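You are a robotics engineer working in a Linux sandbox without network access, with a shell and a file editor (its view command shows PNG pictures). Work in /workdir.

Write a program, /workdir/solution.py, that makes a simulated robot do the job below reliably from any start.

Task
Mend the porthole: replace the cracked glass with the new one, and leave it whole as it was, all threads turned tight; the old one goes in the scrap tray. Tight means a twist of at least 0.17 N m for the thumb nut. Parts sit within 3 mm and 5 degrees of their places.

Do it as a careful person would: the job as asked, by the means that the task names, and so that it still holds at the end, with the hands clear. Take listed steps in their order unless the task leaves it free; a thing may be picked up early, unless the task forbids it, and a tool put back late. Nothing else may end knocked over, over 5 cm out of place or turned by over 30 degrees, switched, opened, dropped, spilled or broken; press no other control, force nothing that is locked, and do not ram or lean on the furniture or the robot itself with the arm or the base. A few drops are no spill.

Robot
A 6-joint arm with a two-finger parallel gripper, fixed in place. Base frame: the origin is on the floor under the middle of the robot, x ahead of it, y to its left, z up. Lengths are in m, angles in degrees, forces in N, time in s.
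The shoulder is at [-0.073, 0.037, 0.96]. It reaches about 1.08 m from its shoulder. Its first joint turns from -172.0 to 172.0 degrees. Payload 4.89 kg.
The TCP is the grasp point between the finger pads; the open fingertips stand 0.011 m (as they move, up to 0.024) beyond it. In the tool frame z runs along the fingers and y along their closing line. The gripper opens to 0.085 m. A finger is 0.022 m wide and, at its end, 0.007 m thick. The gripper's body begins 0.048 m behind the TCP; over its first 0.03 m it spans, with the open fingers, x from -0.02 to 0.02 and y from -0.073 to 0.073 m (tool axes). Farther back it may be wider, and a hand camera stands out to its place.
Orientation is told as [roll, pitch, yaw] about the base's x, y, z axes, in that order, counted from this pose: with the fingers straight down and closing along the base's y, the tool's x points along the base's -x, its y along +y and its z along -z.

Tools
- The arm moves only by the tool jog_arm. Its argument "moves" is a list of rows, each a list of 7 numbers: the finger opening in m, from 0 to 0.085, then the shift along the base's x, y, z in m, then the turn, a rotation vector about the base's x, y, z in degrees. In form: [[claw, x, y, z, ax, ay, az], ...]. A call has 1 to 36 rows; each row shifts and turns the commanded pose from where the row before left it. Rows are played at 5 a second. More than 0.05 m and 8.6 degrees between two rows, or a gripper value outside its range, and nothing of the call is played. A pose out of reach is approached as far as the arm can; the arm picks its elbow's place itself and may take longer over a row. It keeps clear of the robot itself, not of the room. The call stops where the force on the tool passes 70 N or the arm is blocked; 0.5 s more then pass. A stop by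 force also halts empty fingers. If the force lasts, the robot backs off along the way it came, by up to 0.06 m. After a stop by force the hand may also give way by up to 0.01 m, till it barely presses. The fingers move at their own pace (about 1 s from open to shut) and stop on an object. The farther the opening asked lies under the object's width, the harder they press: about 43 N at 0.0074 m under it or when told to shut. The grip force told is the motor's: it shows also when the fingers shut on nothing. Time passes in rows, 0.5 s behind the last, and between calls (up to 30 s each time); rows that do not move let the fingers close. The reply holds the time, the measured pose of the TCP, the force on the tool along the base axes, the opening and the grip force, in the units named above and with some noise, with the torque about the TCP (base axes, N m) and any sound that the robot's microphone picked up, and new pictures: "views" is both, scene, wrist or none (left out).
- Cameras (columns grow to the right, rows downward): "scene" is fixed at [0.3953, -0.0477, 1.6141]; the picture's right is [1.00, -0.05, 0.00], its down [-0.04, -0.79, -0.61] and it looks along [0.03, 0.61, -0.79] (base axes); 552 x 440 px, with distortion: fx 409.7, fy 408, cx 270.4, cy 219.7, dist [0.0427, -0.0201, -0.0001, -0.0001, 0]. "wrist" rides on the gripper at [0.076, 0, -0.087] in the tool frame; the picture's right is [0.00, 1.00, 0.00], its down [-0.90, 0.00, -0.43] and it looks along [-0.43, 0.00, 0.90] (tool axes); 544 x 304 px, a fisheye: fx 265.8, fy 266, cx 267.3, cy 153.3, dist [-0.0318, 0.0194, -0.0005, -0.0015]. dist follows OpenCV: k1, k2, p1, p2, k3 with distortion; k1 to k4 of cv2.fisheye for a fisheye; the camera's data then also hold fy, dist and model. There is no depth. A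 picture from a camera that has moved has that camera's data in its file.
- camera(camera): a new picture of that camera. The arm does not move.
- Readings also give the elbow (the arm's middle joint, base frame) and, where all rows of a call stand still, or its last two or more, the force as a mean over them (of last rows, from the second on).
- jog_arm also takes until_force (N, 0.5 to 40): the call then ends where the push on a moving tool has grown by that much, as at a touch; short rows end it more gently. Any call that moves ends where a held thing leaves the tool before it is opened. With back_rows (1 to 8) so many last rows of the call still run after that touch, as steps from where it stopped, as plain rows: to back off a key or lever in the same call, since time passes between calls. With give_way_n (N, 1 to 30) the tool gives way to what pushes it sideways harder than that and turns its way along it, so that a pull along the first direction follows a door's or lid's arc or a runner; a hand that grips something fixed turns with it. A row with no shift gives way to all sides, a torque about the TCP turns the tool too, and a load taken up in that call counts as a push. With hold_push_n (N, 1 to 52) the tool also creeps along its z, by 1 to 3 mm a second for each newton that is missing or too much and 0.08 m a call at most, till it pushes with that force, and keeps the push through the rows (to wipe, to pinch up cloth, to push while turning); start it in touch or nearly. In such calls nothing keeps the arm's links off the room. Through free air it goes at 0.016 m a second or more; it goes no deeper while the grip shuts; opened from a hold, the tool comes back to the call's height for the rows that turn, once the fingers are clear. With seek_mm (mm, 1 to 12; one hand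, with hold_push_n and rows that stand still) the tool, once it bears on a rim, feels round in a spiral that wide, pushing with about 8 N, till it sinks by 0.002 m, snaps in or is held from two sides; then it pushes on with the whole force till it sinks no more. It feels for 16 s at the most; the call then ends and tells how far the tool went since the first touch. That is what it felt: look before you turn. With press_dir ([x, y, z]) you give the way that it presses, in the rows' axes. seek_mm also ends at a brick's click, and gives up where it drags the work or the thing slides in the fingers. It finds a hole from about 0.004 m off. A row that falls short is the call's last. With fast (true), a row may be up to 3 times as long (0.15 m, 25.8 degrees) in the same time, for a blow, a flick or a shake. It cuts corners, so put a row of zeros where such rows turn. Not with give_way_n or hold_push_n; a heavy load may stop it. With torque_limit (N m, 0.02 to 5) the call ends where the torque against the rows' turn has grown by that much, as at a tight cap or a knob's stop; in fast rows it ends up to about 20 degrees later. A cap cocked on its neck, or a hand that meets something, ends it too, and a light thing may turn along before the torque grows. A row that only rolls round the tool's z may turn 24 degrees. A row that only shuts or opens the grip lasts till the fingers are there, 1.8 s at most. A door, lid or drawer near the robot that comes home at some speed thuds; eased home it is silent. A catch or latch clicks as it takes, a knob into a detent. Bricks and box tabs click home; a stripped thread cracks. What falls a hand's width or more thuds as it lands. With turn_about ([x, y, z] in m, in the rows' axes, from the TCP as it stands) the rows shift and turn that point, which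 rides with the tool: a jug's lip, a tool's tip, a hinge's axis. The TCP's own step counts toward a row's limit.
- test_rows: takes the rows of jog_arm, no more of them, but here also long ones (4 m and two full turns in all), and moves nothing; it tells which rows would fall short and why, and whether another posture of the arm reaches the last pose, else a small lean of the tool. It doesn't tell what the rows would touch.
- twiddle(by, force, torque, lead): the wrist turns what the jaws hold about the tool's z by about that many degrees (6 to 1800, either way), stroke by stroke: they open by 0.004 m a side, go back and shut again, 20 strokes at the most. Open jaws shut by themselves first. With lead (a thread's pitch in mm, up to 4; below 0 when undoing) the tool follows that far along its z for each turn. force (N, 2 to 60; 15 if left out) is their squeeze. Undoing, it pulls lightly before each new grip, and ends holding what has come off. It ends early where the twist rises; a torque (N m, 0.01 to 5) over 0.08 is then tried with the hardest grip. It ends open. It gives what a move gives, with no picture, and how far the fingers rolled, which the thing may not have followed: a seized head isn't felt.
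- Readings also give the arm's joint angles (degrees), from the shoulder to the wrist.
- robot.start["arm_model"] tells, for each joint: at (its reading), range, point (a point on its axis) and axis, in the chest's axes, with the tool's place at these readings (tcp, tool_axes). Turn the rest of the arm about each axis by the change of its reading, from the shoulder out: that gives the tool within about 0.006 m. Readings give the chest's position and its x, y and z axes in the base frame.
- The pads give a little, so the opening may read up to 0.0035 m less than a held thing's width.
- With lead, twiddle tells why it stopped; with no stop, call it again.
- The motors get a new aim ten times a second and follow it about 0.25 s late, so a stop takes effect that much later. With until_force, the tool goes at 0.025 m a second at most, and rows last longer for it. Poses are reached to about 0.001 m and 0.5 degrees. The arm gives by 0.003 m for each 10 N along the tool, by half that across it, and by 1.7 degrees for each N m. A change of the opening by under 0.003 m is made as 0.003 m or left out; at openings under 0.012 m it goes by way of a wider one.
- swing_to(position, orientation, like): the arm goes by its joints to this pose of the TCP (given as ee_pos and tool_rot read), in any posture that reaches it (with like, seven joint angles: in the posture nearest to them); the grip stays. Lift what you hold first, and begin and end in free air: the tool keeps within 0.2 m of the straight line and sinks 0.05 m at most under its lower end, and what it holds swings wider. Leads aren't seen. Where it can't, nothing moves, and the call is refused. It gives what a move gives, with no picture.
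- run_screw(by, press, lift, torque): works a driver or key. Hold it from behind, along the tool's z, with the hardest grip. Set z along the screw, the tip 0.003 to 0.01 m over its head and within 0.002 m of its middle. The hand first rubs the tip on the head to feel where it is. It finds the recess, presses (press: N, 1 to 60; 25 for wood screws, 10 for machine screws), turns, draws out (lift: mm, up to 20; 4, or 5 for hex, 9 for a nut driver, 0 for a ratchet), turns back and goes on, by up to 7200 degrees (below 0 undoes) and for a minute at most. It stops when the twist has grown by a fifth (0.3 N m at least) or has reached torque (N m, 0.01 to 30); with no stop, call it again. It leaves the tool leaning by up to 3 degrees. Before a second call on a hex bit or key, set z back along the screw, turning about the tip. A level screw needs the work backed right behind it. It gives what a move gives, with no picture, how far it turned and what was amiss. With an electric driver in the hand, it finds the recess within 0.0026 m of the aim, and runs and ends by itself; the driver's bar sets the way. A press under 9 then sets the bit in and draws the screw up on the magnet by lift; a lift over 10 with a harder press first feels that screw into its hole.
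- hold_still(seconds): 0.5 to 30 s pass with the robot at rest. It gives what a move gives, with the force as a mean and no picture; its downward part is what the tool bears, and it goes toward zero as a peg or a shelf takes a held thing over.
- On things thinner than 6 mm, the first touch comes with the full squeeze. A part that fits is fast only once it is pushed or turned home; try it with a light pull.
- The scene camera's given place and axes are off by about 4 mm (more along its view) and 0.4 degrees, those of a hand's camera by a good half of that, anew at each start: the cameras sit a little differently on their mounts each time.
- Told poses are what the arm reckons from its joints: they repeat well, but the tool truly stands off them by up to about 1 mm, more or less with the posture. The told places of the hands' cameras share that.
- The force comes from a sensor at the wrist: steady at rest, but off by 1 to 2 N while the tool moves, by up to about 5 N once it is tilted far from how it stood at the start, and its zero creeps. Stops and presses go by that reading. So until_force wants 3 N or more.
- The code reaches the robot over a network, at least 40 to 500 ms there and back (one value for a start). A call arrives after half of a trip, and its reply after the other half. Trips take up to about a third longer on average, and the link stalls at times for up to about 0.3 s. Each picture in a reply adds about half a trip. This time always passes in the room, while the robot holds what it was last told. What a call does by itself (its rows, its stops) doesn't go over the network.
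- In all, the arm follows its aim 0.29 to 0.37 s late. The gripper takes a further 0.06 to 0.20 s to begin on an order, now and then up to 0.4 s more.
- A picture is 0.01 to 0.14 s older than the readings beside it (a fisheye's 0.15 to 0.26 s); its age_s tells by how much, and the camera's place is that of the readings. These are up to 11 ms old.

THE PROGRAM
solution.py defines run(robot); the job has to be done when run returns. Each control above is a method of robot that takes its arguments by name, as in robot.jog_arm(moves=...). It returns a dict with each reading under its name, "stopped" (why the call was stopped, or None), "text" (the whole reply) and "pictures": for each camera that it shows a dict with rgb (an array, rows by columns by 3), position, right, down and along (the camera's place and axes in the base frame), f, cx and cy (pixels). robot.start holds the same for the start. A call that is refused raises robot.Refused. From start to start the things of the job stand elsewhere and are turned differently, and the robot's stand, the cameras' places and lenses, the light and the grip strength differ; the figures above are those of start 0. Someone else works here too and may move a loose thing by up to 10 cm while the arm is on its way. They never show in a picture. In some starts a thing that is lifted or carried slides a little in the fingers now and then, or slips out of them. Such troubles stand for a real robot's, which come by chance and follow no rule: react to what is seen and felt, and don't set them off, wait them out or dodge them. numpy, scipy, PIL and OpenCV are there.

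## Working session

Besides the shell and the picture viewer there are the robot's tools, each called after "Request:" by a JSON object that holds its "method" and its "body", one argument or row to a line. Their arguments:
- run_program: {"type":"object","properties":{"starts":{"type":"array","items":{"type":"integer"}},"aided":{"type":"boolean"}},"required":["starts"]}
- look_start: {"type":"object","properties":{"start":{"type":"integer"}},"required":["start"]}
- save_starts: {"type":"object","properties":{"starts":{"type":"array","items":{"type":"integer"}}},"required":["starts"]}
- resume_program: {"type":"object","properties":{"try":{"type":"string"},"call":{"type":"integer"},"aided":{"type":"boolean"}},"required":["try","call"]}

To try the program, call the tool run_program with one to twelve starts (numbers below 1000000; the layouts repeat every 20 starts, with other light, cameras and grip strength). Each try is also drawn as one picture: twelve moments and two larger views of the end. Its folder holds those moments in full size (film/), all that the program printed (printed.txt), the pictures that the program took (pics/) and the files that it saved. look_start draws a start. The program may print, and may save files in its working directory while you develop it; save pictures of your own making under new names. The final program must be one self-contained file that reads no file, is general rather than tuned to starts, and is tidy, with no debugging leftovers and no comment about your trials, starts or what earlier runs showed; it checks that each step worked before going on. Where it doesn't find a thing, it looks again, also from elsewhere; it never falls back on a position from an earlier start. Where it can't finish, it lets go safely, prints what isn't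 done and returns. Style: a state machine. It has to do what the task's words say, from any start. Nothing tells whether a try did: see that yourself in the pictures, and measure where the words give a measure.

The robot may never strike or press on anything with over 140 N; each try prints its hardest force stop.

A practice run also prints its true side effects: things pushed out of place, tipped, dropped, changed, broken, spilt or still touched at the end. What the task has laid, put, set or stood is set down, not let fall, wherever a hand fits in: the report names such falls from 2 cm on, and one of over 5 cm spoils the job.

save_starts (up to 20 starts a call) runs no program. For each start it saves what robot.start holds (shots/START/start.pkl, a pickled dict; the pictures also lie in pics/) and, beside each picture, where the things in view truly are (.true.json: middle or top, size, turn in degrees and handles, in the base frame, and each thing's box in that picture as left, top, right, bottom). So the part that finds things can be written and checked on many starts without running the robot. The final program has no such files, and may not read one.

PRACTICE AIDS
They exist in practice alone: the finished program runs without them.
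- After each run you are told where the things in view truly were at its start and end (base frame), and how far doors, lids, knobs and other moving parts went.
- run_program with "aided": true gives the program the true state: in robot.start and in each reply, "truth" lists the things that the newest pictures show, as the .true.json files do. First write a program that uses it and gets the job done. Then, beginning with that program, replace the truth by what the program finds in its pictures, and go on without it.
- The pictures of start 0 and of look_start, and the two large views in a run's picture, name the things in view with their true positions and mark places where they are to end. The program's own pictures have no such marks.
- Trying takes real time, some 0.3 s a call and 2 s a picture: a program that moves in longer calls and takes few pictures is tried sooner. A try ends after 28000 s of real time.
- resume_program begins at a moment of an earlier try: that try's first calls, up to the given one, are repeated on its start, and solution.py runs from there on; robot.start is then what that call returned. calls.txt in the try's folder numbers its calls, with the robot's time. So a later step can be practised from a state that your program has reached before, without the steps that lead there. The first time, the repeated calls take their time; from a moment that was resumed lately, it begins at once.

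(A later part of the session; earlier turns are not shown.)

Request:
{"method": "run_program", "body": {
  "starts": [320,321,322,326,327,329,330,331,332,333],
  "aided": true
}}

```text
start 320: the program ran to its end; ended at 1751 s after 782 calls; force stops 0; side effects: none; picture: runs/022_start320/film.png
truly, at the start (base frame, m): porthole frame middle [0.502, 0.466, 0.774], turned -97.0 degrees; glass middle [0.572, 0.324, 0.758], turned -171.0 degrees; porthole gasket middle [0.502, 0.466, 0.783], turned -97.0 degrees; porthole bezel middle [0.514, 0.464, 0.792], turned -97.0 degrees; porthole guard middle [0.514, 0.464, 0.806], turned -97.0 degrees; thumb nut middle [0.549, 0.46, 0.807], turned -97.0 degrees; thumb nut middle [0.484, 0.509, 0.807], turned -97.0 degrees; thumb nut middle [0.474, 0.428, 0.807], turned -97.0 degrees; cracked glass middle [0.502, 0.466, 0.776], turned -97.0 degrees; scrap top [0.535, 0.66, 0.744], turned -78.0 degrees; white plug middle [0.546, 0.085, 0.746], turned -90.0 degrees; porthole parts board middle [0.618, 0.229, 0.745], turned -93.0 degrees; white plug middle [0.546, 0.055, 0.746], turned -90.0 degrees; red plug middle [0.548, 0.025, 0.746], turned -90.0 degrees; red plug middle [0.548, -0.005, 0.746], turned -90.0 degrees; white lead middle [0.648, 0.07, 0.743]
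truly, at the end (base frame, m): porthole frame middle [0.487, 0.456, 0.774], turned -101.0 degrees; glass middle [0.487, 0.456, 0.776], turned 178.0 degrees; porthole gasket middle [0.487, 0.456, 0.783], turned -101.0 degrees; porthole bezel middle [0.499, 0.454, 0.792], turned -101.0 degrees; porthole guard middle [0.499, 0.454, 0.806], turned -100.0 degrees; thumb nut middle [0.533, 0.447, 0.807], turned 81.0 degrees; thumb nut middle [0.472, 0.501, 0.807], turned 79.0 degrees; thumb nut middle [0.456, 0.421, 0.807], turned 140.0 degrees; cracked glass middle [0.535, 0.66, 0.752], turned -79.0 degrees; scrap top [0.535, 0.66, 0.744], turned -78.0 degrees; scrap tray middle [0.535, 0.66, 0.756], turned -78.0 degrees; porthole parts board middle [0.618, 0.229, 0.745], turned -93.0 degrees; white plug middle [0.546, 0.085, 0.746], turned -90.0 degrees; white plug middle [0.546, 0.055, 0.746], turned -90.0 degrees; white lead middle [0.648, 0.07, 0.743]; leaflet middle [0.91, 0.479, 0.873], turned -89.0 degrees
cpu 41 2 notes; 1747 Not done: tighten nuts, test nuts

start 321: the program ran to its end; ended at 1482 s after 593 calls; force stops 0; side effects: none; picture: runs/022_start321/film.png
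truly, at the start (base frame, m): porthole frame middle [0.531, 0.366, 0.774], turned -84.0 degrees; glass middle [0.69, 0.198, 0.758], turned -148.0 degrees; porthole gasket middle [0.531, 0.366, 0.783], turned -84.0 degrees; porthole bezel middle [0.543, 0.367, 0.792], turned -84.0 degrees; porthole guard middle [0.543, 0.367, 0.806], turned -84.0 degrees; thumb nut middle [0.578, 0.371, 0.807], turned -84.0 degrees; thumb nut middle [0.504, 0.405, 0.807], turned -84.0 degrees; thumb nut middle [0.512, 0.324, 0.807], turned -84.0 degrees; cracked glass middle [0.531, 0.366, 0.776], turned -84.0 degrees; scrap top [0.621, 0.577, 0.744], turned -106.0 degrees
truly, at the end (base frame, m): porthole frame middle [0.53, 0.357, 0.774], turned -81.0 degrees; glass middle [0.53, 0.357, 0.776], turned -139.0 degrees; porthole gasket middle [0.53, 0.358, 0.783], turned -81.0 degrees; porthole bezel middle [0.542, 0.359, 0.792], turned -81.0 degrees; porthole guard middle [0.541, 0.359, 0.806], turned -80.0 degrees; thumb nut middle [0.576, 0.364, 0.807], turned 64.0 degrees; thumb nut middle [0.5, 0.394, 0.807], turned 97.0 degrees; thumb nut middle [0.512, 0.313, 0.807], turned 97.0 degrees; cracked glass middle [0.62, 0.578, 0.752], turned -17.0 degrees; scrap top [0.621, 0.577, 0.744], turned -106.0 degrees; scrap tray middle [0.621, 0.577, 0.756], turned -106.0 degrees; porthole parts board middle [0.691, 0.132, 0.745], turned -92.0 degrees; white plug middle [0.596, -0.015, 0.746], turned -90.0 degrees; leaflet middle [0.948, 0.351, 0.873], turned -89.0 degrees; duster middle [0.698, 0.719, 0.76], its own corners [[0.58, 0.724, 0.741], [0.701, 0.778, 0.741], [0.81, 0.639, 0.765], [0.778, 0.733, 0.758]], 21% lying open
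cpu 39 2 notes; 1478 Done: the porthole has its new glass and is tight; the old g

start 322: the program ran to its end; ended at 2006 s after 855 calls; force stops 0; side effects: none; picture: runs/022_start322/film.png
truly, at the start (base frame, m): porthole frame middle [0.573, 0.47, 0.774], turned -78.0 degrees; glass middle [0.557, 0.308, 0.755], turned -69.0 degrees; porthole gasket middle [0.573, 0.47, 0.783], turned -78.0 degrees; porthole bezel middle [0.585, 0.473, 0.792], turned -78.0 degrees; porthole guard middle [0.585, 0.473, 0.806], turned -78.0 degrees; thumb nut middle [0.619, 0.48, 0.807], turned -78.0 degrees; thumb nut middle [0.542, 0.505, 0.807], turned -78.0 degrees; thumb nut middle [0.559, 0.426, 0.807], turned -78.0 degrees; cracked glass middle [0.573, 0.47, 0.776], turned -78.0 degrees; scrap top [0.672, 0.661, 0.744], turned -96.0 degrees
truly, at the end (base frame, m): porthole frame middle [0.57, 0.472, 0.774], turned -79.0 degrees; glass middle [0.57, 0.472, 0.776], turned -72.0 degrees; porthole gasket middle [0.57, 0.472, 0.783], turned -79.0 degrees; porthole bezel middle [0.582, 0.475, 0.792], turned -78.0 degrees; porthole guard middle [0.581, 0.475, 0.806], turned -78.0 degrees; thumb nut middle [0.616, 0.481, 0.807], turned 56.0 degrees; thumb nut middle [0.539, 0.508, 0.807], turned 176.0 degrees; thumb nut middle [0.554, 0.428, 0.807], turned 79.0 degrees; cracked glass middle [0.674, 0.661, 0.752], turned -97.0 degrees; scrap top [0.672, 0.661, 0.744], turned -96.0 degrees; scrap tray middle [0.672, 0.661, 0.756], turned -96.0 degrees; porthole parts board middle [0.675, 0.23, 0.745], turned -90.0 degrees; leaflet middle [0.949, 0.459, 0.873], turned -94.0 degrees; duster middle [0.698, 0.819, 0.76], its own corners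 [[0.58, 0.824, 0.741], [0.701, 0.878, 0.741], [0.81, 0.739, 0.765], [0.778, 0.833, 0.758]], 21% lying open; white plug middle [0.596, 0.085, 0.746], turned -90.0 degrees
cpu 57 3 notes; 2002 Done: the porthole has its new glass and is tight; the old g

start 326: the program ran to its end; ended at 1827 s after 847 calls; force stops 0; side effects: none; picture: runs/022_start326/film.png
truly, at the start (base frame, m): porthole frame middle [0.567, 0.465, 0.774], turned -85.0 degrees; glass middle [0.671, 0.29, 0.758], turned 87.0 degrees; porthole gasket middle [0.567, 0.465, 0.783], turned -85.0 degrees; porthole bezel middle [0.579, 0.466, 0.792], turned -85.0 degrees; porthole guard middle [0.579, 0.466, 0.806], turned -85.0 degrees; thumb nut middle [0.614, 0.469, 0.807], turned -85.0 degrees; thumb nut middle [0.54, 0.503, 0.807], turned -85.0 degrees; thumb nut middle [0.547, 0.422, 0.807], turned -85.0 degrees; cracked glass middle [0.567, 0.465, 0.776], turned -85.0 degrees; scrap top [0.625, 0.659, 0.744], turned -93.0 degrees; scrap tray middle [0.625, 0.659, 0.756], turned -93.0 degrees
truly, at the end (base frame, m): porthole frame middle [0.566, 0.465, 0.774], turned -85.0 degrees; glass middle [0.567, 0.465, 0.776], turned 79.0 degrees; porthole gasket middle [0.567, 0.465, 0.783], turned -85.0 degrees; porthole bezel middle [0.578, 0.466, 0.792], turned -85.0 degrees; porthole guard middle [0.578, 0.466, 0.806], turned -84.0 degrees; thumb nut middle [0.613, 0.469, 0.807], turned 50.0 degrees; thumb nut middle [0.539, 0.503, 0.807], turned 126.0 degrees; thumb nut middle [0.546, 0.422, 0.807], turned 111.0 degrees; cracked glass middle [0.625, 0.66, 0.752], turned -94.0 degrees; scrap top [0.625, 0.659, 0.744], turned -93.0 degrees; scrap tray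 middle [0.625, 0.659, 0.756], turned -93.0 degrees; porthole parts board middle [0.631, 0.224, 0.745], turned -90.0 degrees; leaflet middle [0.891, 0.399, 0.873], turned -91.0 degrees; duster middle [0.648, 0.819, 0.76], its own corners [[0.53, 0.824, 0.741], [0.651, 0.878, 0.741], [0.76, 0.739, 0.765], [0.728, 0.833, 0.758]], 21% lying open; white plug middle [0.546, 0.085, 0.746], turned -90.0 degrees; white lead middle [0.648, 0.07, 0.743]
cpu 52 3 notes; 1823 Done: the porthole has its new glass and is tight; the old g

start 327: the program ran to its end; ended at 1963 s after 764 calls; force stops 0; side effects: none; picture: runs/022_start327/film.png
truly, at the start (base frame, m): porthole frame middle [0.481, 0.461, 0.774], turned -89.0 degrees; glass middle [0.613, 0.342, 0.758], turned 90.0 degrees; porthole gasket middle [0.481, 0.461, 0.783], turned -89.0 degrees; porthole bezel middle [0.493, 0.461, 0.792], turned -89.0 degrees; porthole guard middle [0.493, 0.461, 0.806], turned -89.0 degrees; thumb nut middle [0.528, 0.462, 0.807], turned -89.0 degrees; thumb nut middle [0.457, 0.501, 0.807], turned -89.0 degrees; thumb nut middle [0.458, 0.42, 0.807], turned -89.0 degrees; cracked glass middle [0.481, 0.461, 0.776], turned -89.0 degrees; scrap top [0.551, 0.642, 0.744], turned -89.0 degrees; porthole parts board middle [0.625, 0.23, 0.745], turned -90.0 degrees; scrap tray middle [0.551, 0.642, 0.756], turned -89.0 degrees; white plug middle [0.546, 0.085, 0.746], turned -90.0 degrees; white plug middle [0.546, 0.055, 0.746], turned -90.0 degrees; white lead middle [0.648, 0.07, 0.743]; red plug middle [0.548, 0.025, 0.746], turned -90.0 degrees
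truly, at the end (base frame, m): porthole frame middle [0.48, 0.462, 0.774], turned -89.0 degrees; glass middle [0.48, 0.462, 0.776], turned 91.0 degrees; porthole gasket middle [0.48, 0.462, 0.783], turned -89.0 degrees; porthole bezel middle [0.492, 0.462, 0.792], turned -89.0 degrees; porthole guard middle [0.492, 0.462, 0.806], turned -88.0 degrees; thumb nut middle [0.527, 0.462, 0.807], turned 61.0 degrees; thumb nut middle [0.456, 0.502, 0.807], turned 166.0 degrees; thumb nut middle [0.457, 0.421, 0.807], turned 106.0 degrees; cracked glass middle [0.551, 0.643, 0.752], turned -89.0 degrees; scrap top [0.551, 0.642, 0.744], turned -89.0 degrees; scrap tray middle [0.551, 0.642, 0.756], turned -89.0 degrees; porthole parts board middle [0.625, 0.23, 0.745], turned -90.0 degrees; white plug middle [0.546, 0.085, 0.746], turned -90.0 degrees; leaflet middle [0.892, 0.538, 0.873], turned -87.0 degrees; duster middle [0.648, 0.819, 0.76], its own corners [[0.53, 0.824, 0.741], [0.651, 0.878, 0.741], [0.76, 0.739, 0.765], [0.728, 0.833, 0.758]], 21% lying open
cpu 53 2 notes; 1959 Done: the porthole has its new glass and is tight; the old g

start 329: the program ran to its end; ended at 1750 s after 782 calls; force stops 0; side effects: none; picture: runs/022_start329/film.png
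truly, at the start (base frame, m): porthole frame middle [0.623, 0.471, 0.774], turned -100.0 degrees; glass middle [0.626, 0.318, 0.758], turned 102.0 degrees; porthole gasket middle [0.623, 0.471, 0.783], turned -100.0 degrees; porthole bezel middle [0.634, 0.468, 0.792], turned -100.0 degrees; porthole guard middle [0.634, 0.468, 0.806], turned -100.0 degrees; thumb nut middle [0.669, 0.462, 0.807], turned -100.0 degrees; thumb nut middle [0.607, 0.515, 0.807], turned -100.0 degrees; thumb nut middle [0.592, 0.435, 0.807], turned -100.0 degrees; cracked glass middle [0.623, 0.471, 0.776], turned -100.0 degrees; scrap top [0.591, 0.675, 0.744], turned -83.0 degrees; porthole parts board middle [0.665, 0.236, 0.745], turned -90.0 degrees; white plug middle [0.596, 0.085, 0.746], turned -90.0 degrees
truly, at the end (base frame, m): porthole frame middle [0.622, 0.471, 0.774], turned -100.0 degrees; glass middle [0.622, 0.471, 0.776], turned 93.0 degrees; porthole gasket middle [0.622, 0.471, 0.783], turned -100.0 degrees; porthole bezel middle [0.634, 0.469, 0.792], turned -100.0 degrees; porthole guard middle [0.634, 0.469, 0.806], turned -99.0 degrees; thumb nut middle [0.668, 0.462, 0.807], turned 78.0 degrees; thumb nut middle [0.606, 0.515, 0.807], turned 70.0 degrees; thumb nut middle [0.592, 0.435, 0.807], turned 135.0 degrees; cracked glass middle [0.592, 0.676, 0.752], turned -83.0 degrees; scrap top [0.591, 0.675, 0.744], turned -83.0 degrees; scrap tray middle [0.591, 0.675, 0.756], turned -83.0 degrees; porthole parts board middle [0.665, 0.236, 0.745], turned -90.0 degrees; leaflet middle [0.918, 0.49, 0.873], turned -89.0 degrees; duster middle [0.698, 0.819, 0.76], its own corners [[0.58, 0.824, 0.741], [0.701, 0.878, 0.741], [0.81, 0.739, 0.765], [0.778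, 0.833, 0.758]], 21% lying open; white plug middle [0.596, 0.085, 0.746], turned -90.0 degrees
cpu 42 1 notes; 1746 Done: the porthole has its new glass and is tight; the old g

start 330: the program ran to its end; ended at 2114 s after 890 calls; force stops 0; side effects: none; picture: runs/022_start330/film.png
truly, at the start (base frame, m): porthole frame middle [0.708, 0.461, 0.774], turned -97.0 degrees; glass middle [0.543, 0.343, 0.757], turned 120.0 degrees; porthole gasket middle [0.708, 0.461, 0.783], turned -97.0 degrees; porthole bezel middle [0.719, 0.459, 0.792], turned -97.0 degrees; porthole guard middle [0.719, 0.459, 0.806], turned -97.0 degrees; thumb nut middle [0.754, 0.455, 0.807], turned -97.0 degrees; thumb nut middle [0.689, 0.504, 0.807], turned -97.0 degrees; thumb nut middle [0.68, 0.423, 0.807], turned -97.0 degrees; cracked glass middle [0.707, 0.461, 0.776], turned -97.0 degrees; scrap top [0.573, 0.67, 0.744], turned -103.0 degrees; orange plug middle [0.548, -0.035, 0.746], turned -90.0 degrees; red plug middle [0.548, -0.005, 0.746], turned -90.0 degrees; orange plug middle [0.548, -0.065, 0.746], turned -90.0 degrees; red plug middle [0.548, 0.025, 0.746], turned -90.0 degrees; yellow plug middle [0.548, -0.095, 0.746], turned -90.0 degrees; orange lead middle [0.648, -0.05, 0.743]
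truly, at the end (base frame, m): porthole frame middle [0.707, 0.461, 0.774], turned -97.0 degrees; glass middle [0.707, 0.461, 0.776], turned 115.0 degrees; porthole gasket middle [0.707, 0.461, 0.783], turned -96.0 degrees; porthole bezel middle [0.719, 0.46, 0.792], turned -96.0 degrees; porthole guard middle [0.719, 0.459, 0.806], turned -95.0 degrees; thumb nut middle [0.753, 0.455, 0.807], turned 47.0 degrees; thumb nut middle [0.688, 0.504, 0.807], turned 112.0 degrees; thumb nut middle [0.679, 0.423, 0.807], turned 142.0 degrees; cracked glass middle [0.572, 0.671, 0.752], turned -13.0 degrees; scrap top [0.573, 0.67, 0.744], turned -103.0 degrees; leaflet middle [0.925, 0.405, 0.873], turned -88.0 degrees; scrap tray middle [0.573, 0.67, 0.756], turned -103.0 degrees; porthole parts board middle [0.625, 0.23, 0.745], turned -90.0 degrees; duster middle [0.648, 0.819, 0.76], its own corners [[0.53, 0.824, 0.741], [0.651, 0.878, 0.741], [0.76, 0.739, 0.765], [0.728, 0.833, 0.758]], 21% lying open; white lead middle [0.648, 0.07, 0.743]
cpu 40 1 notes; 2109 Done: the porthole has its new glass and is tight; the old g

start 331: the program ran to its end; ended at 2002 s after 799 calls; force stops 0; side effects: none; picture: runs/022_start331/film.png
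truly, at the start (base frame, m): porthole frame middle [0.533, 0.475, 0.774], turned -91.0 degrees; glass middle [0.576, 0.344, 0.757], turned 107.0 degrees; porthole gasket middle [0.533, 0.475, 0.783], turned -91.0 degrees; porthole bezel middle [0.545, 0.475, 0.792], turned -91.0 degrees; porthole guard middle [0.545, 0.475, 0.806], turned -91.0 degrees; thumb nut middle [0.58, 0.475, 0.807], turned -91.0 degrees; thumb nut middle [0.51, 0.517, 0.807], turned -91.0 degrees; thumb nut middle [0.509, 0.435, 0.807], turned -91.0 degrees; cracked glass middle [0.533, 0.475, 0.776], turned -91.0 degrees; scrap top [0.534, 0.684, 0.744], turned -101.0 degrees; white plug middle [0.546, 0.085, 0.746], turned -90.0 degrees; porthole parts board middle [0.625, 0.23, 0.745], turned -90.0 degrees; white plug middle [0.546, 0.055, 0.746], turned -90.0 degrees; red plug middle [0.548, 0.025, 0.746], turned -90.0 degrees; red plug middle [0.548, -0.005, 0.746], turned -90.0 degrees; white lead middle [0.648, 0.07, 0.743]
truly, at the end (base frame, m): porthole frame middle [0.531, 0.476, 0.774], turned -92.0 degrees; glass middle [0.531, 0.476, 0.776], turned 75.0 degrees; porthole gasket middle [0.531, 0.476, 0.783], turned -92.0 degrees; porthole bezel middle [0.543, 0.476, 0.792], turned -92.0 degrees; porthole guard middle [0.543, 0.475, 0.806], turned -91.0 degrees; thumb nut middle [0.578, 0.474, 0.807], turned 69.0 degrees; thumb nut middle [0.508, 0.517, 0.807], turned 25.0 degrees; thumb nut middle [0.506, 0.436, 0.807], turned -34.0 degrees; cracked glass middle [0.535, 0.685, 0.752], turned -12.0 degrees; scrap top [0.534, 0.684, 0.744], turned -101.0 degrees; scrap tray middle [0.534, 0.684, 0.756], turned -101.0 degrees; porthole parts board middle [0.625, 0.23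, 0.745], turned -90.0 degrees; leaflet middle [0.906, 0.466, 0.873], turned -89.0 degrees; duster middle [0.648, 0.819, 0.76], its own corners [[0.53, 0.824, 0.741], [0.651, 0.878, 0.741], [0.76, 0.739, 0.765], [0.728, 0.833, 0.758]], 21% lying open; white plug middle [0.546, 0.085, 0.746], turned -90.0 degrees
cpu 58 3 notes; 1998 Done: the porthole has its new glass and is tight; the old g

start 332: the program ran to its end; ended at 1773 s after 768 calls; force stops 0; side effects: none; picture: runs/022_start332/film.png
truly, at the start (base frame, m): porthole frame middle [0.641, 0.427, 0.774], turned -85.0 degrees; glass middle [0.651, 0.276, 0.758], turned -47.0 degrees; porthole gasket middle [0.641, 0.427, 0.783], turned -85.0 degrees; porthole bezel middle [0.653, 0.428, 0.792], turned -85.0 degrees; porthole guard middle [0.653, 0.428, 0.806], turned -85.0 degrees; thumb nut middle [0.688, 0.431, 0.807], turned -85.0 degrees; thumb nut middle [0.615, 0.466, 0.807], turned -85.0 degrees; thumb nut middle [0.621, 0.385, 0.807], turned -85.0 degrees; cracked glass middle [0.641, 0.427, 0.776], turned -85.0 degrees; scrap top [0.619, 0.616, 0.744], turned -97.0 degrees; porthole parts board middle [0.643, 0.196, 0.745], turned -94.0 degrees; white plug middle [0.546, 0.035, 0.746], turned -90.0 degrees; white plug middle [0.546, 0.005, 0.746], turned -90.0 degrees; red plug middle [0.548, -0.025, 0.746], turned -90.0 degrees; white lead middle [0.648, 0.02, 0.743]; red plug middle [0.548, -0.055, 0.746], turned -90.0 degrees
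truly, at the end (base frame, m): porthole frame middle [0.641, 0.427, 0.774], turned -86.0 degrees; glass middle [0.641, 0.427, 0.776], turned -43.0 degrees; porthole gasket middle [0.641, 0.427, 0.783], turned -85.0 degrees; porthole bezel middle [0.653, 0.428, 0.792], turned -85.0 degrees; porthole guard middle [0.653, 0.428, 0.806], turned -84.0 degrees; thumb nut middle [0.688, 0.431, 0.807], turned 52.0 degrees; thumb nut middle [0.614, 0.466, 0.807], turned 92.0 degrees; thumb nut middle [0.62, 0.385, 0.807], turned 107.0 degrees; cracked glass middle [0.619, 0.616, 0.752], turned -97.0 degrees; scrap top [0.619, 0.616, 0.744], turned -97.0 degrees; scrap tray middle [0.619, 0.616, 0.756], turned -97.0 degrees; leaflet middle [0.916, 0.396, 0.873], turned -88.0 degrees; porthole parts board middle [0.643, 0.196, 0.745], turned -94.0 degrees; duster middle [0.648, 0.769, 0.76], its own corners [[0.53, 0.774, 0.741], [0.651, 0.828, 0.741], [0.76, 0.689, 0.765], [0.728, 0.783, 0.758]], 21% lying open; white plug middle [0.546, 0.035, 0.746], turned -90.0 degrees
cpu 42 1 notes; 1769 Done: the porthole has its new glass and is tight; the old g

start 333: the program ran to its end; ended at 1827 s after 896 calls; force stops 0; side effects: none; picture: runs/022_start333/film.png
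truly, at the start (base frame, m): porthole frame middle [0.465, 0.461, 0.774], turned -98.0 degrees; glass middle [0.578, 0.311, 0.758], turned 36.0 degrees; porthole gasket middle [0.465, 0.461, 0.783], turned -98.0 degrees; porthole bezel middle [0.477, 0.46, 0.792], turned -98.0 degrees; porthole guard middle [0.477, 0.46, 0.806], turned -98.0 degrees; thumb nut middle [0.511, 0.455, 0.807], turned -98.0 degrees; thumb nut middle [0.447, 0.505, 0.807], turned -98.0 degrees; thumb nut middle [0.436, 0.424, 0.807], turned -98.0 degrees; cracked glass middle [0.465, 0.461, 0.776], turned -98.0 degrees; scrap top [0.623, 0.669, 0.744], turned -108.0 degrees; white plug middle [0.546, 0.085, 0.746], turned -90.0 degrees; white plug middle [0.546, 0.055, 0.746], turned -90.0 degrees; red plug middle [0.548, 0.025, 0.746], turned -90.0 degrees; porthole parts board middle [0.625, 0.23, 0.745], turned -90.0 degrees; red plug middle [0.548, -0.005, 0.746], turned -90.0 degrees; orange plug middle [0.548, -0.035, 0.746], turned -90.0 degrees
truly, at the end (base frame, m): porthole frame middle [0.465, 0.461, 0.774], turned -98.0 degrees; glass middle [0.465, 0.462, 0.776], turned 28.0 degrees; porthole gasket middle [0.465, 0.462, 0.783], turned -98.0 degrees; porthole bezel middle [0.476, 0.46, 0.792], turned -98.0 degrees; porthole guard middle [0.477, 0.46, 0.806], turned -98.0 degrees; thumb nut middle [0.512, 0.455, 0.807], turned 88.0 degrees; thumb nut middle [0.447, 0.505, 0.807], turned 99.0 degrees; thumb nut middle [0.436, 0.424, 0.807], turned 113.0 degrees; cracked glass middle [0.624, 0.669, 0.752], turned -18.0 degrees; scrap top [0.623, 0.669, 0.744], turned -108.0 degrees; scrap tray middle [0.623, 0.669, 0.756], turned -108.0 degrees; porthole parts board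 middle [0.625, 0.23, 0.745], turned -90.0 degrees; leaflet middle [0.883, 0.489, 0.873], turned -82.0 degrees; white plug middle [0.546, 0.085, 0.746], turned -90.0 degrees; duster middle [0.648, 0.819, 0.76], its own corners [[0.53, 0.824, 0.741], [0.651, 0.878, 0.741], [0.76, 0.739, 0.765], [0.728, 0.833, 0.758]], 21% lying open
cpu 40 1 notes; 1823 Done: the porthole has its new glass and is tight; the old g
```

```bash
cd /workdir; ls; ls runs | tail -30; wc -l src/*.py prog.py hooks.py
```

```text
base.py
build.sh
cols.py
dev.py
dump.py
e1.py
e2.py
e3.py
e4.py
e5.py
e6.py
e7.py
e8.py
ed.py
hooks.py
inhand.py
pics
probe.py
prog.py
runs
shots
show.py
solution.py
src
src_v15
start0
t1.py
t2.py
t3.py
t4.py
t5.py
t6.py
t7.py
t8.py
t9.py
v
x_a.py
x_drop.py
x_exp.py
x_exp2.py
x_exp3.py
x_exp4.py
x_exp5.py
x_exp6.py
x_find.py
x_lib.py
x_nutloop.py
019_start266
019_start272
020_start280
020_start281
020_start282
020_start283
020_start286
020_start289
020_start290
020_start291
020_start292
020_start293
021_start300
021_start301
021_start302
021_start306
021_start309
021_start311
021_start312
021_start313
022_start320
022_start321
022_start322
022_start326
022_start327
022_start329
022_start330
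022_start331
022_start332
022_start333
   417 src/a_vision.py
   223 src/b_things.py
   158 src/c_arm.py
   326 src/d_find.py
   262 src/e_hand.py
   349 src/f_job.py
  1735 prog.py
    98 hooks.py
  3568 total
```

```bash
cd /workdir; cat x_exp6.py; for s in 320 321 322 326 327; do echo "=== $s"; grep "^PROF COUNT\|^PROF.* nut from\|^PROF twiddle\|^PROF refused\|^##" runs/022_start$s/log.txt | cut -c1-260; done
```

```text
def _show(job, tag):
    job.arm.opening = WIDE
    job.bench.check(job.bench.frame)
    out = []
    for n in job.bench.nuts:
        if not n.fitted: out.append("-"); continue
        t = min([t for t in _ST["truth"] if t["name"] == "thumb nut"], key=lambda t: np.linalg.norm(np.array(t["centre"]) - n.where[:3, 3]))
        out.append("%d z%.0f" % (t["yaw"], 1000 * t["centre"][2]))
    _log("PROF NUTS", tag, out, [(t["name"][9:], t["centre"], t["tilt"]) for t in _ST["truth"] if t["name"] in ("porthole guard", "porthole gasket", "porthole bezel")])
_CNT = {}
def _stroke(self, nut, angle, *a, f=Spanner.stroke, **k):
    w = self.arm.wrist; r = f(self, nut, angle, *a, **k); _CNT[nut] = _CNT.get(nut, 0) + self.arm.wrist - w; return r
Spanner.stroke = _stroke
def _prof(job, nut, total, step, limit=0.4, go=True):
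    sp, arm = job.spanner, job.arm
    if go: sp.go_to(nut, -160 if total < 0 else 160)
    out = []; c = _CNT.get(nut, 0)
    for _ in range(int(abs(total / step))):
        sp.stroke(nut, np.sign(total) * step); tz = arm.reading["wrist_torque"][2] - sp.idle; out.append("%d" % round(100 * tz))
        if abs(tz) > limit: break
    _log("PROF", nut.name, "from %.0f to %.0f:" % (c, _CNT[nut]), " ".join(out), "Fz", arm.reading["ft_force"][2]); return abs(tz) > limit
def _thread(job, nut):
    arm, bench, handler, spanner = job.arm, job.bench, job.handler, job.spanner
    bench.look_at(nut); handler.take(nut)
    start = raised(nut.seat, THREAD * PITCH)
    h = handler.insert(start, 0.0018, arm.heading(apply(bench.frame.where, start[:3, 3])) + 155)
    spanner.turns_out[nut] = THREAD; _CNT[nut] = 0
    _log("PROF catches", nut.name, "%.1f" % (1000 * h), spanner.catches(nut))
    handler.held, nut.fitted = None, True
    spanner.run_down(nut); spanner.let_go(); bench.check(bench.frame)

_Y = {}
def _count(job, tag):
    job.arm.opening = WIDE
    for _ in range(2):
        job.bench.check(job.bench.frame)
        ts = [min([t for t in _ST["truth"] if t["name"] == "thumb nut"], key=lambda t: np.linalg.norm(np.array(t["centre"]) - n.where[:3, 3])) for n in job.bench.nuts]
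        if len({id(t) for t in ts}) == 3: break
    fy = [t for t in _ST["truth"] if t["name"] == "porthole frame"][0]["yaw"]
    for n, t in zip(job.bench.nuts, ts):
        y = t["yaw"] - fy
        _Y[n] = (y, _CNT[n] - 2160) if n not in _Y else (y, _Y[n][1] + wrap(_Y[n][0] - y))
    _log("PROF COUNT", tag, [round(_Y[n][1]) for n in job.bench.nuts], "frame", fy, "t=%.0f" % _ST["t"])
def _grip(job, nut, wrist):
    sp, arm = job.spanner, job.arm
    sp.turns_out[nut] = 0.0; sp.go_to(nut, wrist); arm.set_fingers(nut.squeeze)
def _turn(job, nut, angle, step=ROLL_STEP, wrist=None, **k):
    _grip(job, nut, np.sign(angle) * min(160, abs(angle) / 2) + 25 * (RANDOM.random() - 0.5) if wrist is None else wrist)
    job.arm.play(job.arm.roll_rows(angle, step), **k); job.spanner.let_go()
def _level(job):
    for _ in range(8):
        far = [n for n in job.bench.nuts if abs(_Y[n][1] + 35) > 12]
        if not far: break
        for n in sorted(far, key=lambda n: -_Y[n][1]): _turn(job, n, np.clip(_Y[n][1] + 35, -150, 150))
        _count(job, "level")
def _rounds(job, name, fn, rounds):
    for r in range(rounds):
        for n in job.bench.nuts: fn(job, n)
        _count(job, name)
    for n in job.bench.nuts:
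        job.spanner.turns_out[n] = 0.0; job.spanner.go_to(n, 0)
        _prof(job, n, 30, 5, limit=9, go=False); _prof(job, n, -50, 5, limit=9, go=False); job.spanner.let_go()
    _count(job, "tested")
def _normal(job, n): _turn(job, n, -60)
def _slow(job, n): _turn(job, n, -60, 4)
def _fast(job, n):
    try: _turn(job, n, -140, 70, fast=True)
    except job.arm.robot.Refused as e: _log("PROF refused", e); _turn(job, n, -75, 25, fast=True)
def _rock(job, n):
    _grip(job, n, -60); a = job.arm
    a.play((a.roll_rows(-48) + a.still() + a.roll_rows(24) + a.still()) * 3 + a.roll_rows(-48)); job.spanner.let_go()
def _wiggle(job, n):
    _grip(job, n, -40); a = job.arm; rows = []; last = np.zeros(3)
    for i in range(1, 17):
        now = polar(0.0015, 100 * i) * (i < 16); rows.append([a.opening, *np.round(now - last, 4).tolist(), 0, 0, -5]); last = now
    a.play(rows); job.spanner.let_go()
def _push(job, n): _turn(job, n, -70, 12, hold_push_n=8)
def _pull(job, n):
    _grip(job, n, -40); a = job.arm
    a.play([[a.opening, 0, 0, 0.0016, 0, 0, 0]] + a.roll_rows(-70, 12)); job.spanner.let_go()
def _twid(job, n):
    a = job.arm; job.spanner.turns_out[n] = 0.0; job.spanner.go_to(n, -60)
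    a.reading = o = a.robot.twiddle(by=70, force=60, torque=0.6, lead=1); a.aim = a.hand
    _log("PROF twiddle", o["text"].split("chest axes")[1].replace("\n", " | ")[56:]); job.spanner.let_go()
def _relieve(job, n):
    others = [m for m in job.bench.nuts if m is not n]
    for m in others: _turn(job, m, 35)
    _turn(job, n, -60, 12)
    for m in others: _turn(job, m, -60, 12)
def _regrip(job, n):
    a = job.arm; _grip(job, n, -40); rows = []
    for i in range(4):
        rows += a.roll_rows(-22, 11) + a.still() + [[0.03, 0, 0, 0, 0, 0, 0]] + [[n.squeeze, 0, 0, 0, 0, 0, 0]]
    a.play(rows); job.spanner.let_go()
_PLAN = {0: [(_normal, 9), (_fast, 7)], 1: [(_fast, 9), (_rock, 6)], 2: [(_rock, 7), (_wiggle, 7)], 6: [(_wiggle, 8), (_push, 7)], 9: [(_push, 8), (_pull, 7)],
         11: [(_pull, 8), (_twid, 6)], 12: [(_twid, 7), (_normal, 8)], 13: [(_normal, 2), (_relieve, 4)], 10: [(_normal, 2), (_relieve, 4)], 7: [(_regrip, 6), (_slow, 7)]}
def tighten_nuts(job):
    _count(job, "start"); plan = _ST.setdefault("plan", _PLAN[_ST["lay"]])
    while plan:
        fn, rounds = plan.pop(0)
        if fn is not _relieve: _level(job)
        _rounds(job, fn.__name__, fn, rounds)
Job.tighten_nuts = tighten_nuts
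def _ft(self, f=Job.find_tray): _ST.setdefault("lay", _layout()); return f(self)
_ft.__name__ = "find_tray"; Job.find_tray = _ft
def _cat(self, nut, f=Spanner.catches): _CNT[nut] = 0; return f(self, nut)
Spanner.catches = _cat
TIME_LIMIT = 1500
=== 320
PROF COUNT start [-130, -130, -129] frame -97.0 t=902
PROF COUNT level [-35, -35, -35] frame -97.0 t=940
PROF COUNT _normal [24, 24, -11] frame -97.0 t=978
PROF COUNT _normal [66, 37, -10] frame -97.0 t=1016
PROF COUNT _normal [83, 37, -10] frame -97.0 t=1054
PROF COUNT _normal [84, 37, -10] frame -97.0 t=1091
PROF COUNT _normal [84, 38, -9] frame -97.0 t=1130
PROF COUNT _normal [85, 38, -9] frame -97.0 t=1168
PROF COUNT _normal [85, 38, -9] frame -97.0 t=1206
PROF COUNT _normal [85, 38, -9] frame -97.0 t=1244
PROF COUNT _normal [85, 38, -8] frame -97.0 t=1282
PROF first nut from 2030 to 2001: -18 7 -23 -42 -36 -27 Fz 2.1
PROF first nut from 2001 to 2050: 24 37 40 31 24 16 8 26 47 36 Fz 1.1
PROF second nut from 2030 to 2000: -20 -41 -37 -31 -19 -13 Fz 1.2
PROF second nut from 2000 to 2050: 37 30 19 11 23 41 39 32 23 14 Fz 0.6
PROF third nut from 2031 to 2001: -4 -4 -4 -4 -4 -4 Fz 0.7
PROF third nut from 2001 to 2050: 3 4 6 5 9 17 29 22 16 5 Fz 1.2
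PROF COUNT tested [80, 35, -9] frame -97.0 t=1364
PROF COUNT level [72, 18, -36] frame -97.0 t=1402
PROF COUNT level [71, 17, -36] frame -97.0 t=1430
PROF COUNT level [70, 17, -36] frame -97.0 t=1458
PROF COUNT level [-3, -34, -36] frame -97.0 t=1484
PROF COUNT level [-35, -34, -36] frame -97.0 t=1499
PROF refused row 1 steps farther than a row can; nothing moved
PROF refused row 1 steps farther than a row can; nothing moved
PROF refused row 1 steps farther than a row can; nothing moved
PROF COUNT _fast [40, 22, -8] frame -97.0 t=1562
PROF refused row 1 steps farther than a row can; nothing moved
PROF refused row 1 steps farther than a row can; nothing moved
PROF refused row 1 steps farther than a row can; nothing moved
PROF COUNT _fast [61, 38, -7] frame -97.0 t=1623
PROF refused row 1 steps farther than a row can; nothing moved
PROF refused row 1 steps farther than a row can; nothing moved
PROF refused row 1 steps farther than a row can; nothing moved
PROF COUNT _fast [62, 39, -8] frame -97.0 t=1686
PROF refused row 1 steps farther than a row can; nothing moved
PROF refused row 1 steps farther than a row can; nothing moved
PROF refused row 1 steps farther than a row can; nothing moved
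## t=1747 tighten nuts: the held part slipped out of the fingers
## t=1747 Not done: tighten nuts, test nuts
=== 321
PROF COUNT start [-130, -130, -130] frame -84.0 t=882
PROF COUNT level [-35, -35, -35] frame -84.0 t=922
PROF refused row 1 steps farther than a row can; nothing moved
PROF refused row 1 steps farther than a row can; nothing moved
PROF refused row 1 steps farther than a row can; nothing moved
PROF COUNT _fast [40, 27, 10] frame -84.0 t=983
PROF refused row 1 steps farther than a row can; nothing moved
PROF refused row 1 steps farther than a row can; nothing moved
PROF refused row 1 steps farther than a row can; nothing moved
## t=1035 tighten nuts: the fingers met something on their way to the third nut
PROF COUNT start [39, 32, 8] frame -82.0 t=1042
PROF COUNT level [-35, -20, -35] frame -82.0 t=1080
PROF COUNT level [-35, -35, -35] frame -82.0 t=1093
PROF COUNT _rock [67, -7, 10] frame -82.0 t=1144
PROF COUNT _rock [77, -6, 10] frame -82.0 t=1195
PROF COUNT _rock [77, -5, 10] frame -82.0 t=1245
PROF COUNT _rock [77, 24, 10] frame -82.0 t=1295
PROF COUNT _rock [73, 25, 11] frame -81.0 t=1346
PROF COUNT _rock [73, 24, 13] frame -81.0 t=1398
PROF first nut from 2030 to 2001: -21 -28 -23 -15 -14 -32 Fz -0.7
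PROF first nut from 2001 to 2050: 28 33 27 23 16 9 24 34 30 25 Fz -0.2
PROF second nut from 2030 to 2000: -18 -24 -16 -10 -27 -38 Fz -0.6
PROF second nut from 2000 to 2049: 28 36 27 27 18 12 18 36 34 27 Fz -0.4
PROF third nut from 2030 to 2000: -16 5 -23 -12 -13 -9 Fz 0.3
PROF third nut from 2000 to 2050: 14 20 23 33 28 34 33 30 21 15 Fz -0.7
PROF COUNT tested [73, 24, 25] frame -81.0 t=1478
## t=1478 Done: the porthole has its new glass and is tight; the old glass is in the tray.
=== 322
## t=743 fit nuts: the second nut does not go home
## t=776 fit nuts: the fingers did not close on the second nut
PROF COUNT start [-130, -129, -130] frame -78.0 t=1011
PROF COUNT level [-35, -35, -35] frame -78.0 t=1048
PROF COUNT _rock [73, 13, -4] frame -78.0 t=1099
PROF COUNT _rock [77, 13, -3] frame -78.0 t=1151
PROF COUNT _rock [77, 13, -2] frame -78.0 t=1202
PROF COUNT _rock [77, 13, -2] frame -78.0 t=1254
PROF COUNT _rock [77, 13, -2] frame -78.0 t=1304
PROF COUNT _rock [77, 13, -1] frame -78.0 t=1354
PROF COUNT _rock [77, 13, -1] frame -78.0 t=1408
PROF first nut from 2030 to 2001: -25 -38 -29 -21 -13 -7 Fz 0.4
PROF first nut from 2001 to 2050: 40 34 24 15 3 22 44 37 29 6 Fz 0.6
PROF second nut from 2031 to 2001: -11 -27 -25 -19 -16 -11 Fz 1.4
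PROF second nut from 2001 to 2051: 19 18 25 29 35 47 36 26 14 4 Fz 0.9
PROF third nut from 2030 to 2001: -5 -5 -5 -1 -2 -3 Fz 1.2
PROF third nut from 2001 to 2050: 5 4 5 6 7 13 18 6 15 34 Fz 0.8
PROF COUNT tested [75, 13, -1] frame -78.0 t=1486
PROF COUNT level [72, -24, -37] frame -78.0 t=1524
PROF COUNT level [71, -24, -37] frame -78.0 t=1539
PROF COUNT level [70, -24, -37] frame -78.0 t=1553
PROF COUNT level [69, -23, -37] frame -78.0 t=1569
PROF COUNT level [57, -23, -37] frame -78.0 t=1584
PROF COUNT level [-36, -22, -37] frame -78.0 t=1598
PROF COUNT level [-36, -35, -37] frame -78.0 t=1611
PROF COUNT _wiggle [27, 11, -2] frame -79.0 t=1655
PROF COUNT _wiggle [59, 12, 0] frame -79.0 t=1700
PROF COUNT _wiggle [60, 13, 1] frame -79.0 t=1745
PROF COUNT _wiggle [61, 13, 1] frame -79.0 t=1790
PROF COUNT _wiggle [61, 12, 16] frame -79.0 t=1836
PROF COUNT _wiggle [62, 13, 37] frame -79.0 t=1881
PROF COUNT _wiggle [63, 13, 37] frame -79.0 t=1926
PROF first nut from 2050 to 2020: -8 -9 -31 -30 -22 -20 Fz 0.8
PROF first nut from 2020 to 2069: 22 25 33 32 36 31 25 16 1 23 Fz 0.7
PROF second nut from 2051 to 2021: -15 -28 -23 -20 -17 -6 Fz 0.4
PROF second nut from 2021 to 2071: 16 17 23 29 35 41 37 28 13 7 Fz 0.6
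PROF third nut from 2050 to 2020: -20 -39 -33 -29 -21 -20 Fz 0.9
PROF third nut from 2020 to 2070: 23 29 31 37 44 46 34 25 15 -2 Fz 1.2
PROF COUNT tested [63, 13, 36] frame -79.0 t=2002
## t=2002 Done: the porthole has its new glass and is tight; the old glass is in the tray.
=== 326
## t=60 find new glass: the new glass is not to be found
## t=515 fit new glass: the new glass does not go home
PROF COUNT start [-130, -130, -130] frame -85.0 t=965
PROF COUNT level [-35, -48, -36] frame -85.0 t=1001
PROF COUNT level [-35, -49, -35] frame -85.0 t=1015
PROF COUNT level [-35, -47, -35] frame -85.0 t=1027
PROF COUNT _wiggle [45, -11, 6] frame -85.0 t=1070
PROF COUNT _wiggle [62, -7, 7] frame -85.0 t=1112
PROF COUNT _wiggle [63, -7, 7] frame -85.0 t=1154
PROF COUNT _wiggle [63, -7, 8] frame -85.0 t=1196
PROF COUNT _wiggle [64, -7, 8] frame -85.0 t=1239
PROF COUNT _wiggle [64, -7, 19] frame -85.0 t=1281
PROF COUNT _wiggle [64, -6, 25] frame -85.0 t=1324
PROF COUNT _wiggle [65, -4, 26] frame -85.0 t=1367
PROF first nut from 2030 to 2000: -18 -31 -25 -24 -20 -14 Fz 2.2
PROF first nut from 2000 to 2050: 22 22 30 33 37 41 31 27 19 11 Fz 1.2
PROF second nut from 2030 to 2000: -4 -4 -6 -4 -5 -4 Fz 1.7
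PROF second nut from 2000 to 2049: 3 7 7 5 12 16 14 16 32 39 Fz 1.5
PROF third nut from 2030 to 2001: -9 -13 -12 -28 -31 -30 Fz 1.7
PROF third nut from 2001 to 2050: 25 37 41 32 25 18 12 18 35 35 Fz 1.8
PROF COUNT tested [65, -4, 25] frame -85.0 t=1442
PROF COUNT level [-35, -34, 16] frame -85.0 t=1476
PROF COUNT level [-35, -34, -32] frame -85.0 t=1490
PROF COUNT _push [34, -4, 5] frame -85.0 t=1527
PROF COUNT _push [62, -3, 6] frame -85.0 t=1563
PROF COUNT _push [62, -3, 5] frame -85.0 t=1601
PROF COUNT _push [64, -3, 6] frame -85.0 t=1639
PROF COUNT _push [64, -2, 6] frame -85.0 t=1676
PROF COUNT _push [64, -3, 5] frame -85.0 t=1713
PROF COUNT _push [64, -2, 5] frame -85.0 t=1751
PROF first nut from 2050 to 2020: -5 -27 -23 -19 -16 -14 Fz 1.8
PROF first nut from 2020 to 2069: 16 23 20 26 33 44 30 22 17 5 Fz 2.0
PROF second nut from 2049 to 2019: -10 -12 -7 -7 -5 -7 Fz 1.9
PROF second nut from 2019 to 2068: 5 6 7 7 11 17 12 6 15 37 Fz 1.5
PROF third nut from 2050 to 2020: 1 -14 -14 -10 -9 -6 Fz 2.1
PROF third nut from 2020 to 2070: 9 11 14 17 30 35 29 24 14 13 Fz 2.0
PROF COUNT tested [65, -2, 6] frame -85.0 t=1823
## t=1823 Done: the porthole has its new glass and is tight; the old glass is in the tray.
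=== 327
## t=832 fit nuts: the fingers did not close on the third nut
PROF COUNT start [-129, -130, -129] frame -89.0 t=980
PROF COUNT level [-35, -56, -35] frame -89.0 t=1021
PROF COUNT level [-35, -36, -35] frame -89.0 t=1035
PROF COUNT _regrip [49, -16, 26] frame -89.0 t=1095
PROF COUNT _regrip [56, -13, 45] frame -89.0 t=1156
PROF COUNT _regrip [57, -12, 45] frame -89.0 t=1217
PROF COUNT _regrip [70, -12, 46] frame -89.0 t=1274
PROF COUNT _regrip [78, -11, 46] frame -89.0 t=1335
PROF COUNT _regrip [78, -10, 46] frame -89.0 t=1395
PROF first nut from 2031 to 2001: -24 -17 -12 -9 -28 -22 Fz -0.4
PROF first nut from 2001 to 2050: 10 33 41 29 23 14 8 31 41 32 Fz -0.5
PROF second nut from 2030 to 2000: -3 -5 -3 -1 -3 -3 Fz -0.4
PROF second nut from 2000 to 2049: 3 4 6 5 8 3 15 29 46 35 Fz -0.3
PROF third nut from 2031 to 2001: -18 -20 -13 -4 -24 -44 Fz -0.9
PROF third nut from 2001 to 2050: 17 42 35 29 18 10 19 39 37 26 Fz -0.4
PROF COUNT tested [79, -10, 46] frame -89.0 t=1482
PROF COUNT level [-27, -35, 21] frame -89.0 t=1524
PROF COUNT level [-27, -35, -34] frame -89.0 t=1539
PROF COUNT _slow [33, -10, 8] frame -89.0 t=1587
PROF COUNT _slow [59, -10, 10] frame -89.0 t=1632
PROF COUNT _slow [87, -10, 10] frame -89.0 t=1679
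PROF COUNT _slow [88, -10, 11] frame -89.0 t=1728
PROF COUNT _slow [89, -10, 11] frame -89.0 t=1776
PROF COUNT _slow [89, -9, 11] frame -89.0 t=1822
PROF COUNT _slow [90, -9, 12] frame -89.0 t=1870
PROF first nut from 2050 to 2021: 5 -23 -40 -32 -27 -30 Fz 1.3
PROF first nut from 2021 to 2069: 21 33 32 42 36 26 18 8 13 33 Fz -0.3
PROF second nut from 2049 to 2019: -4 -5 -5 -4 -3 -4 Fz -0.6
PROF second nut from 2019 to 2068: 6 5 6 9 10 11 12 27 44 34 Fz -0.5
PROF third nut from 2050 to 2020: -11 -13 -9 -8 -7 -7 Fz -0.5
PROF third nut from 2020 to 2069: 7 9 10 15 19 22 35 34 27 20 Fz -0.5
PROF COUNT tested [87, -9, 12] frame -89.0 t=1959
## t=1959 Done: the porthole has its new glass and is tight; the old glass is in the tray.
```

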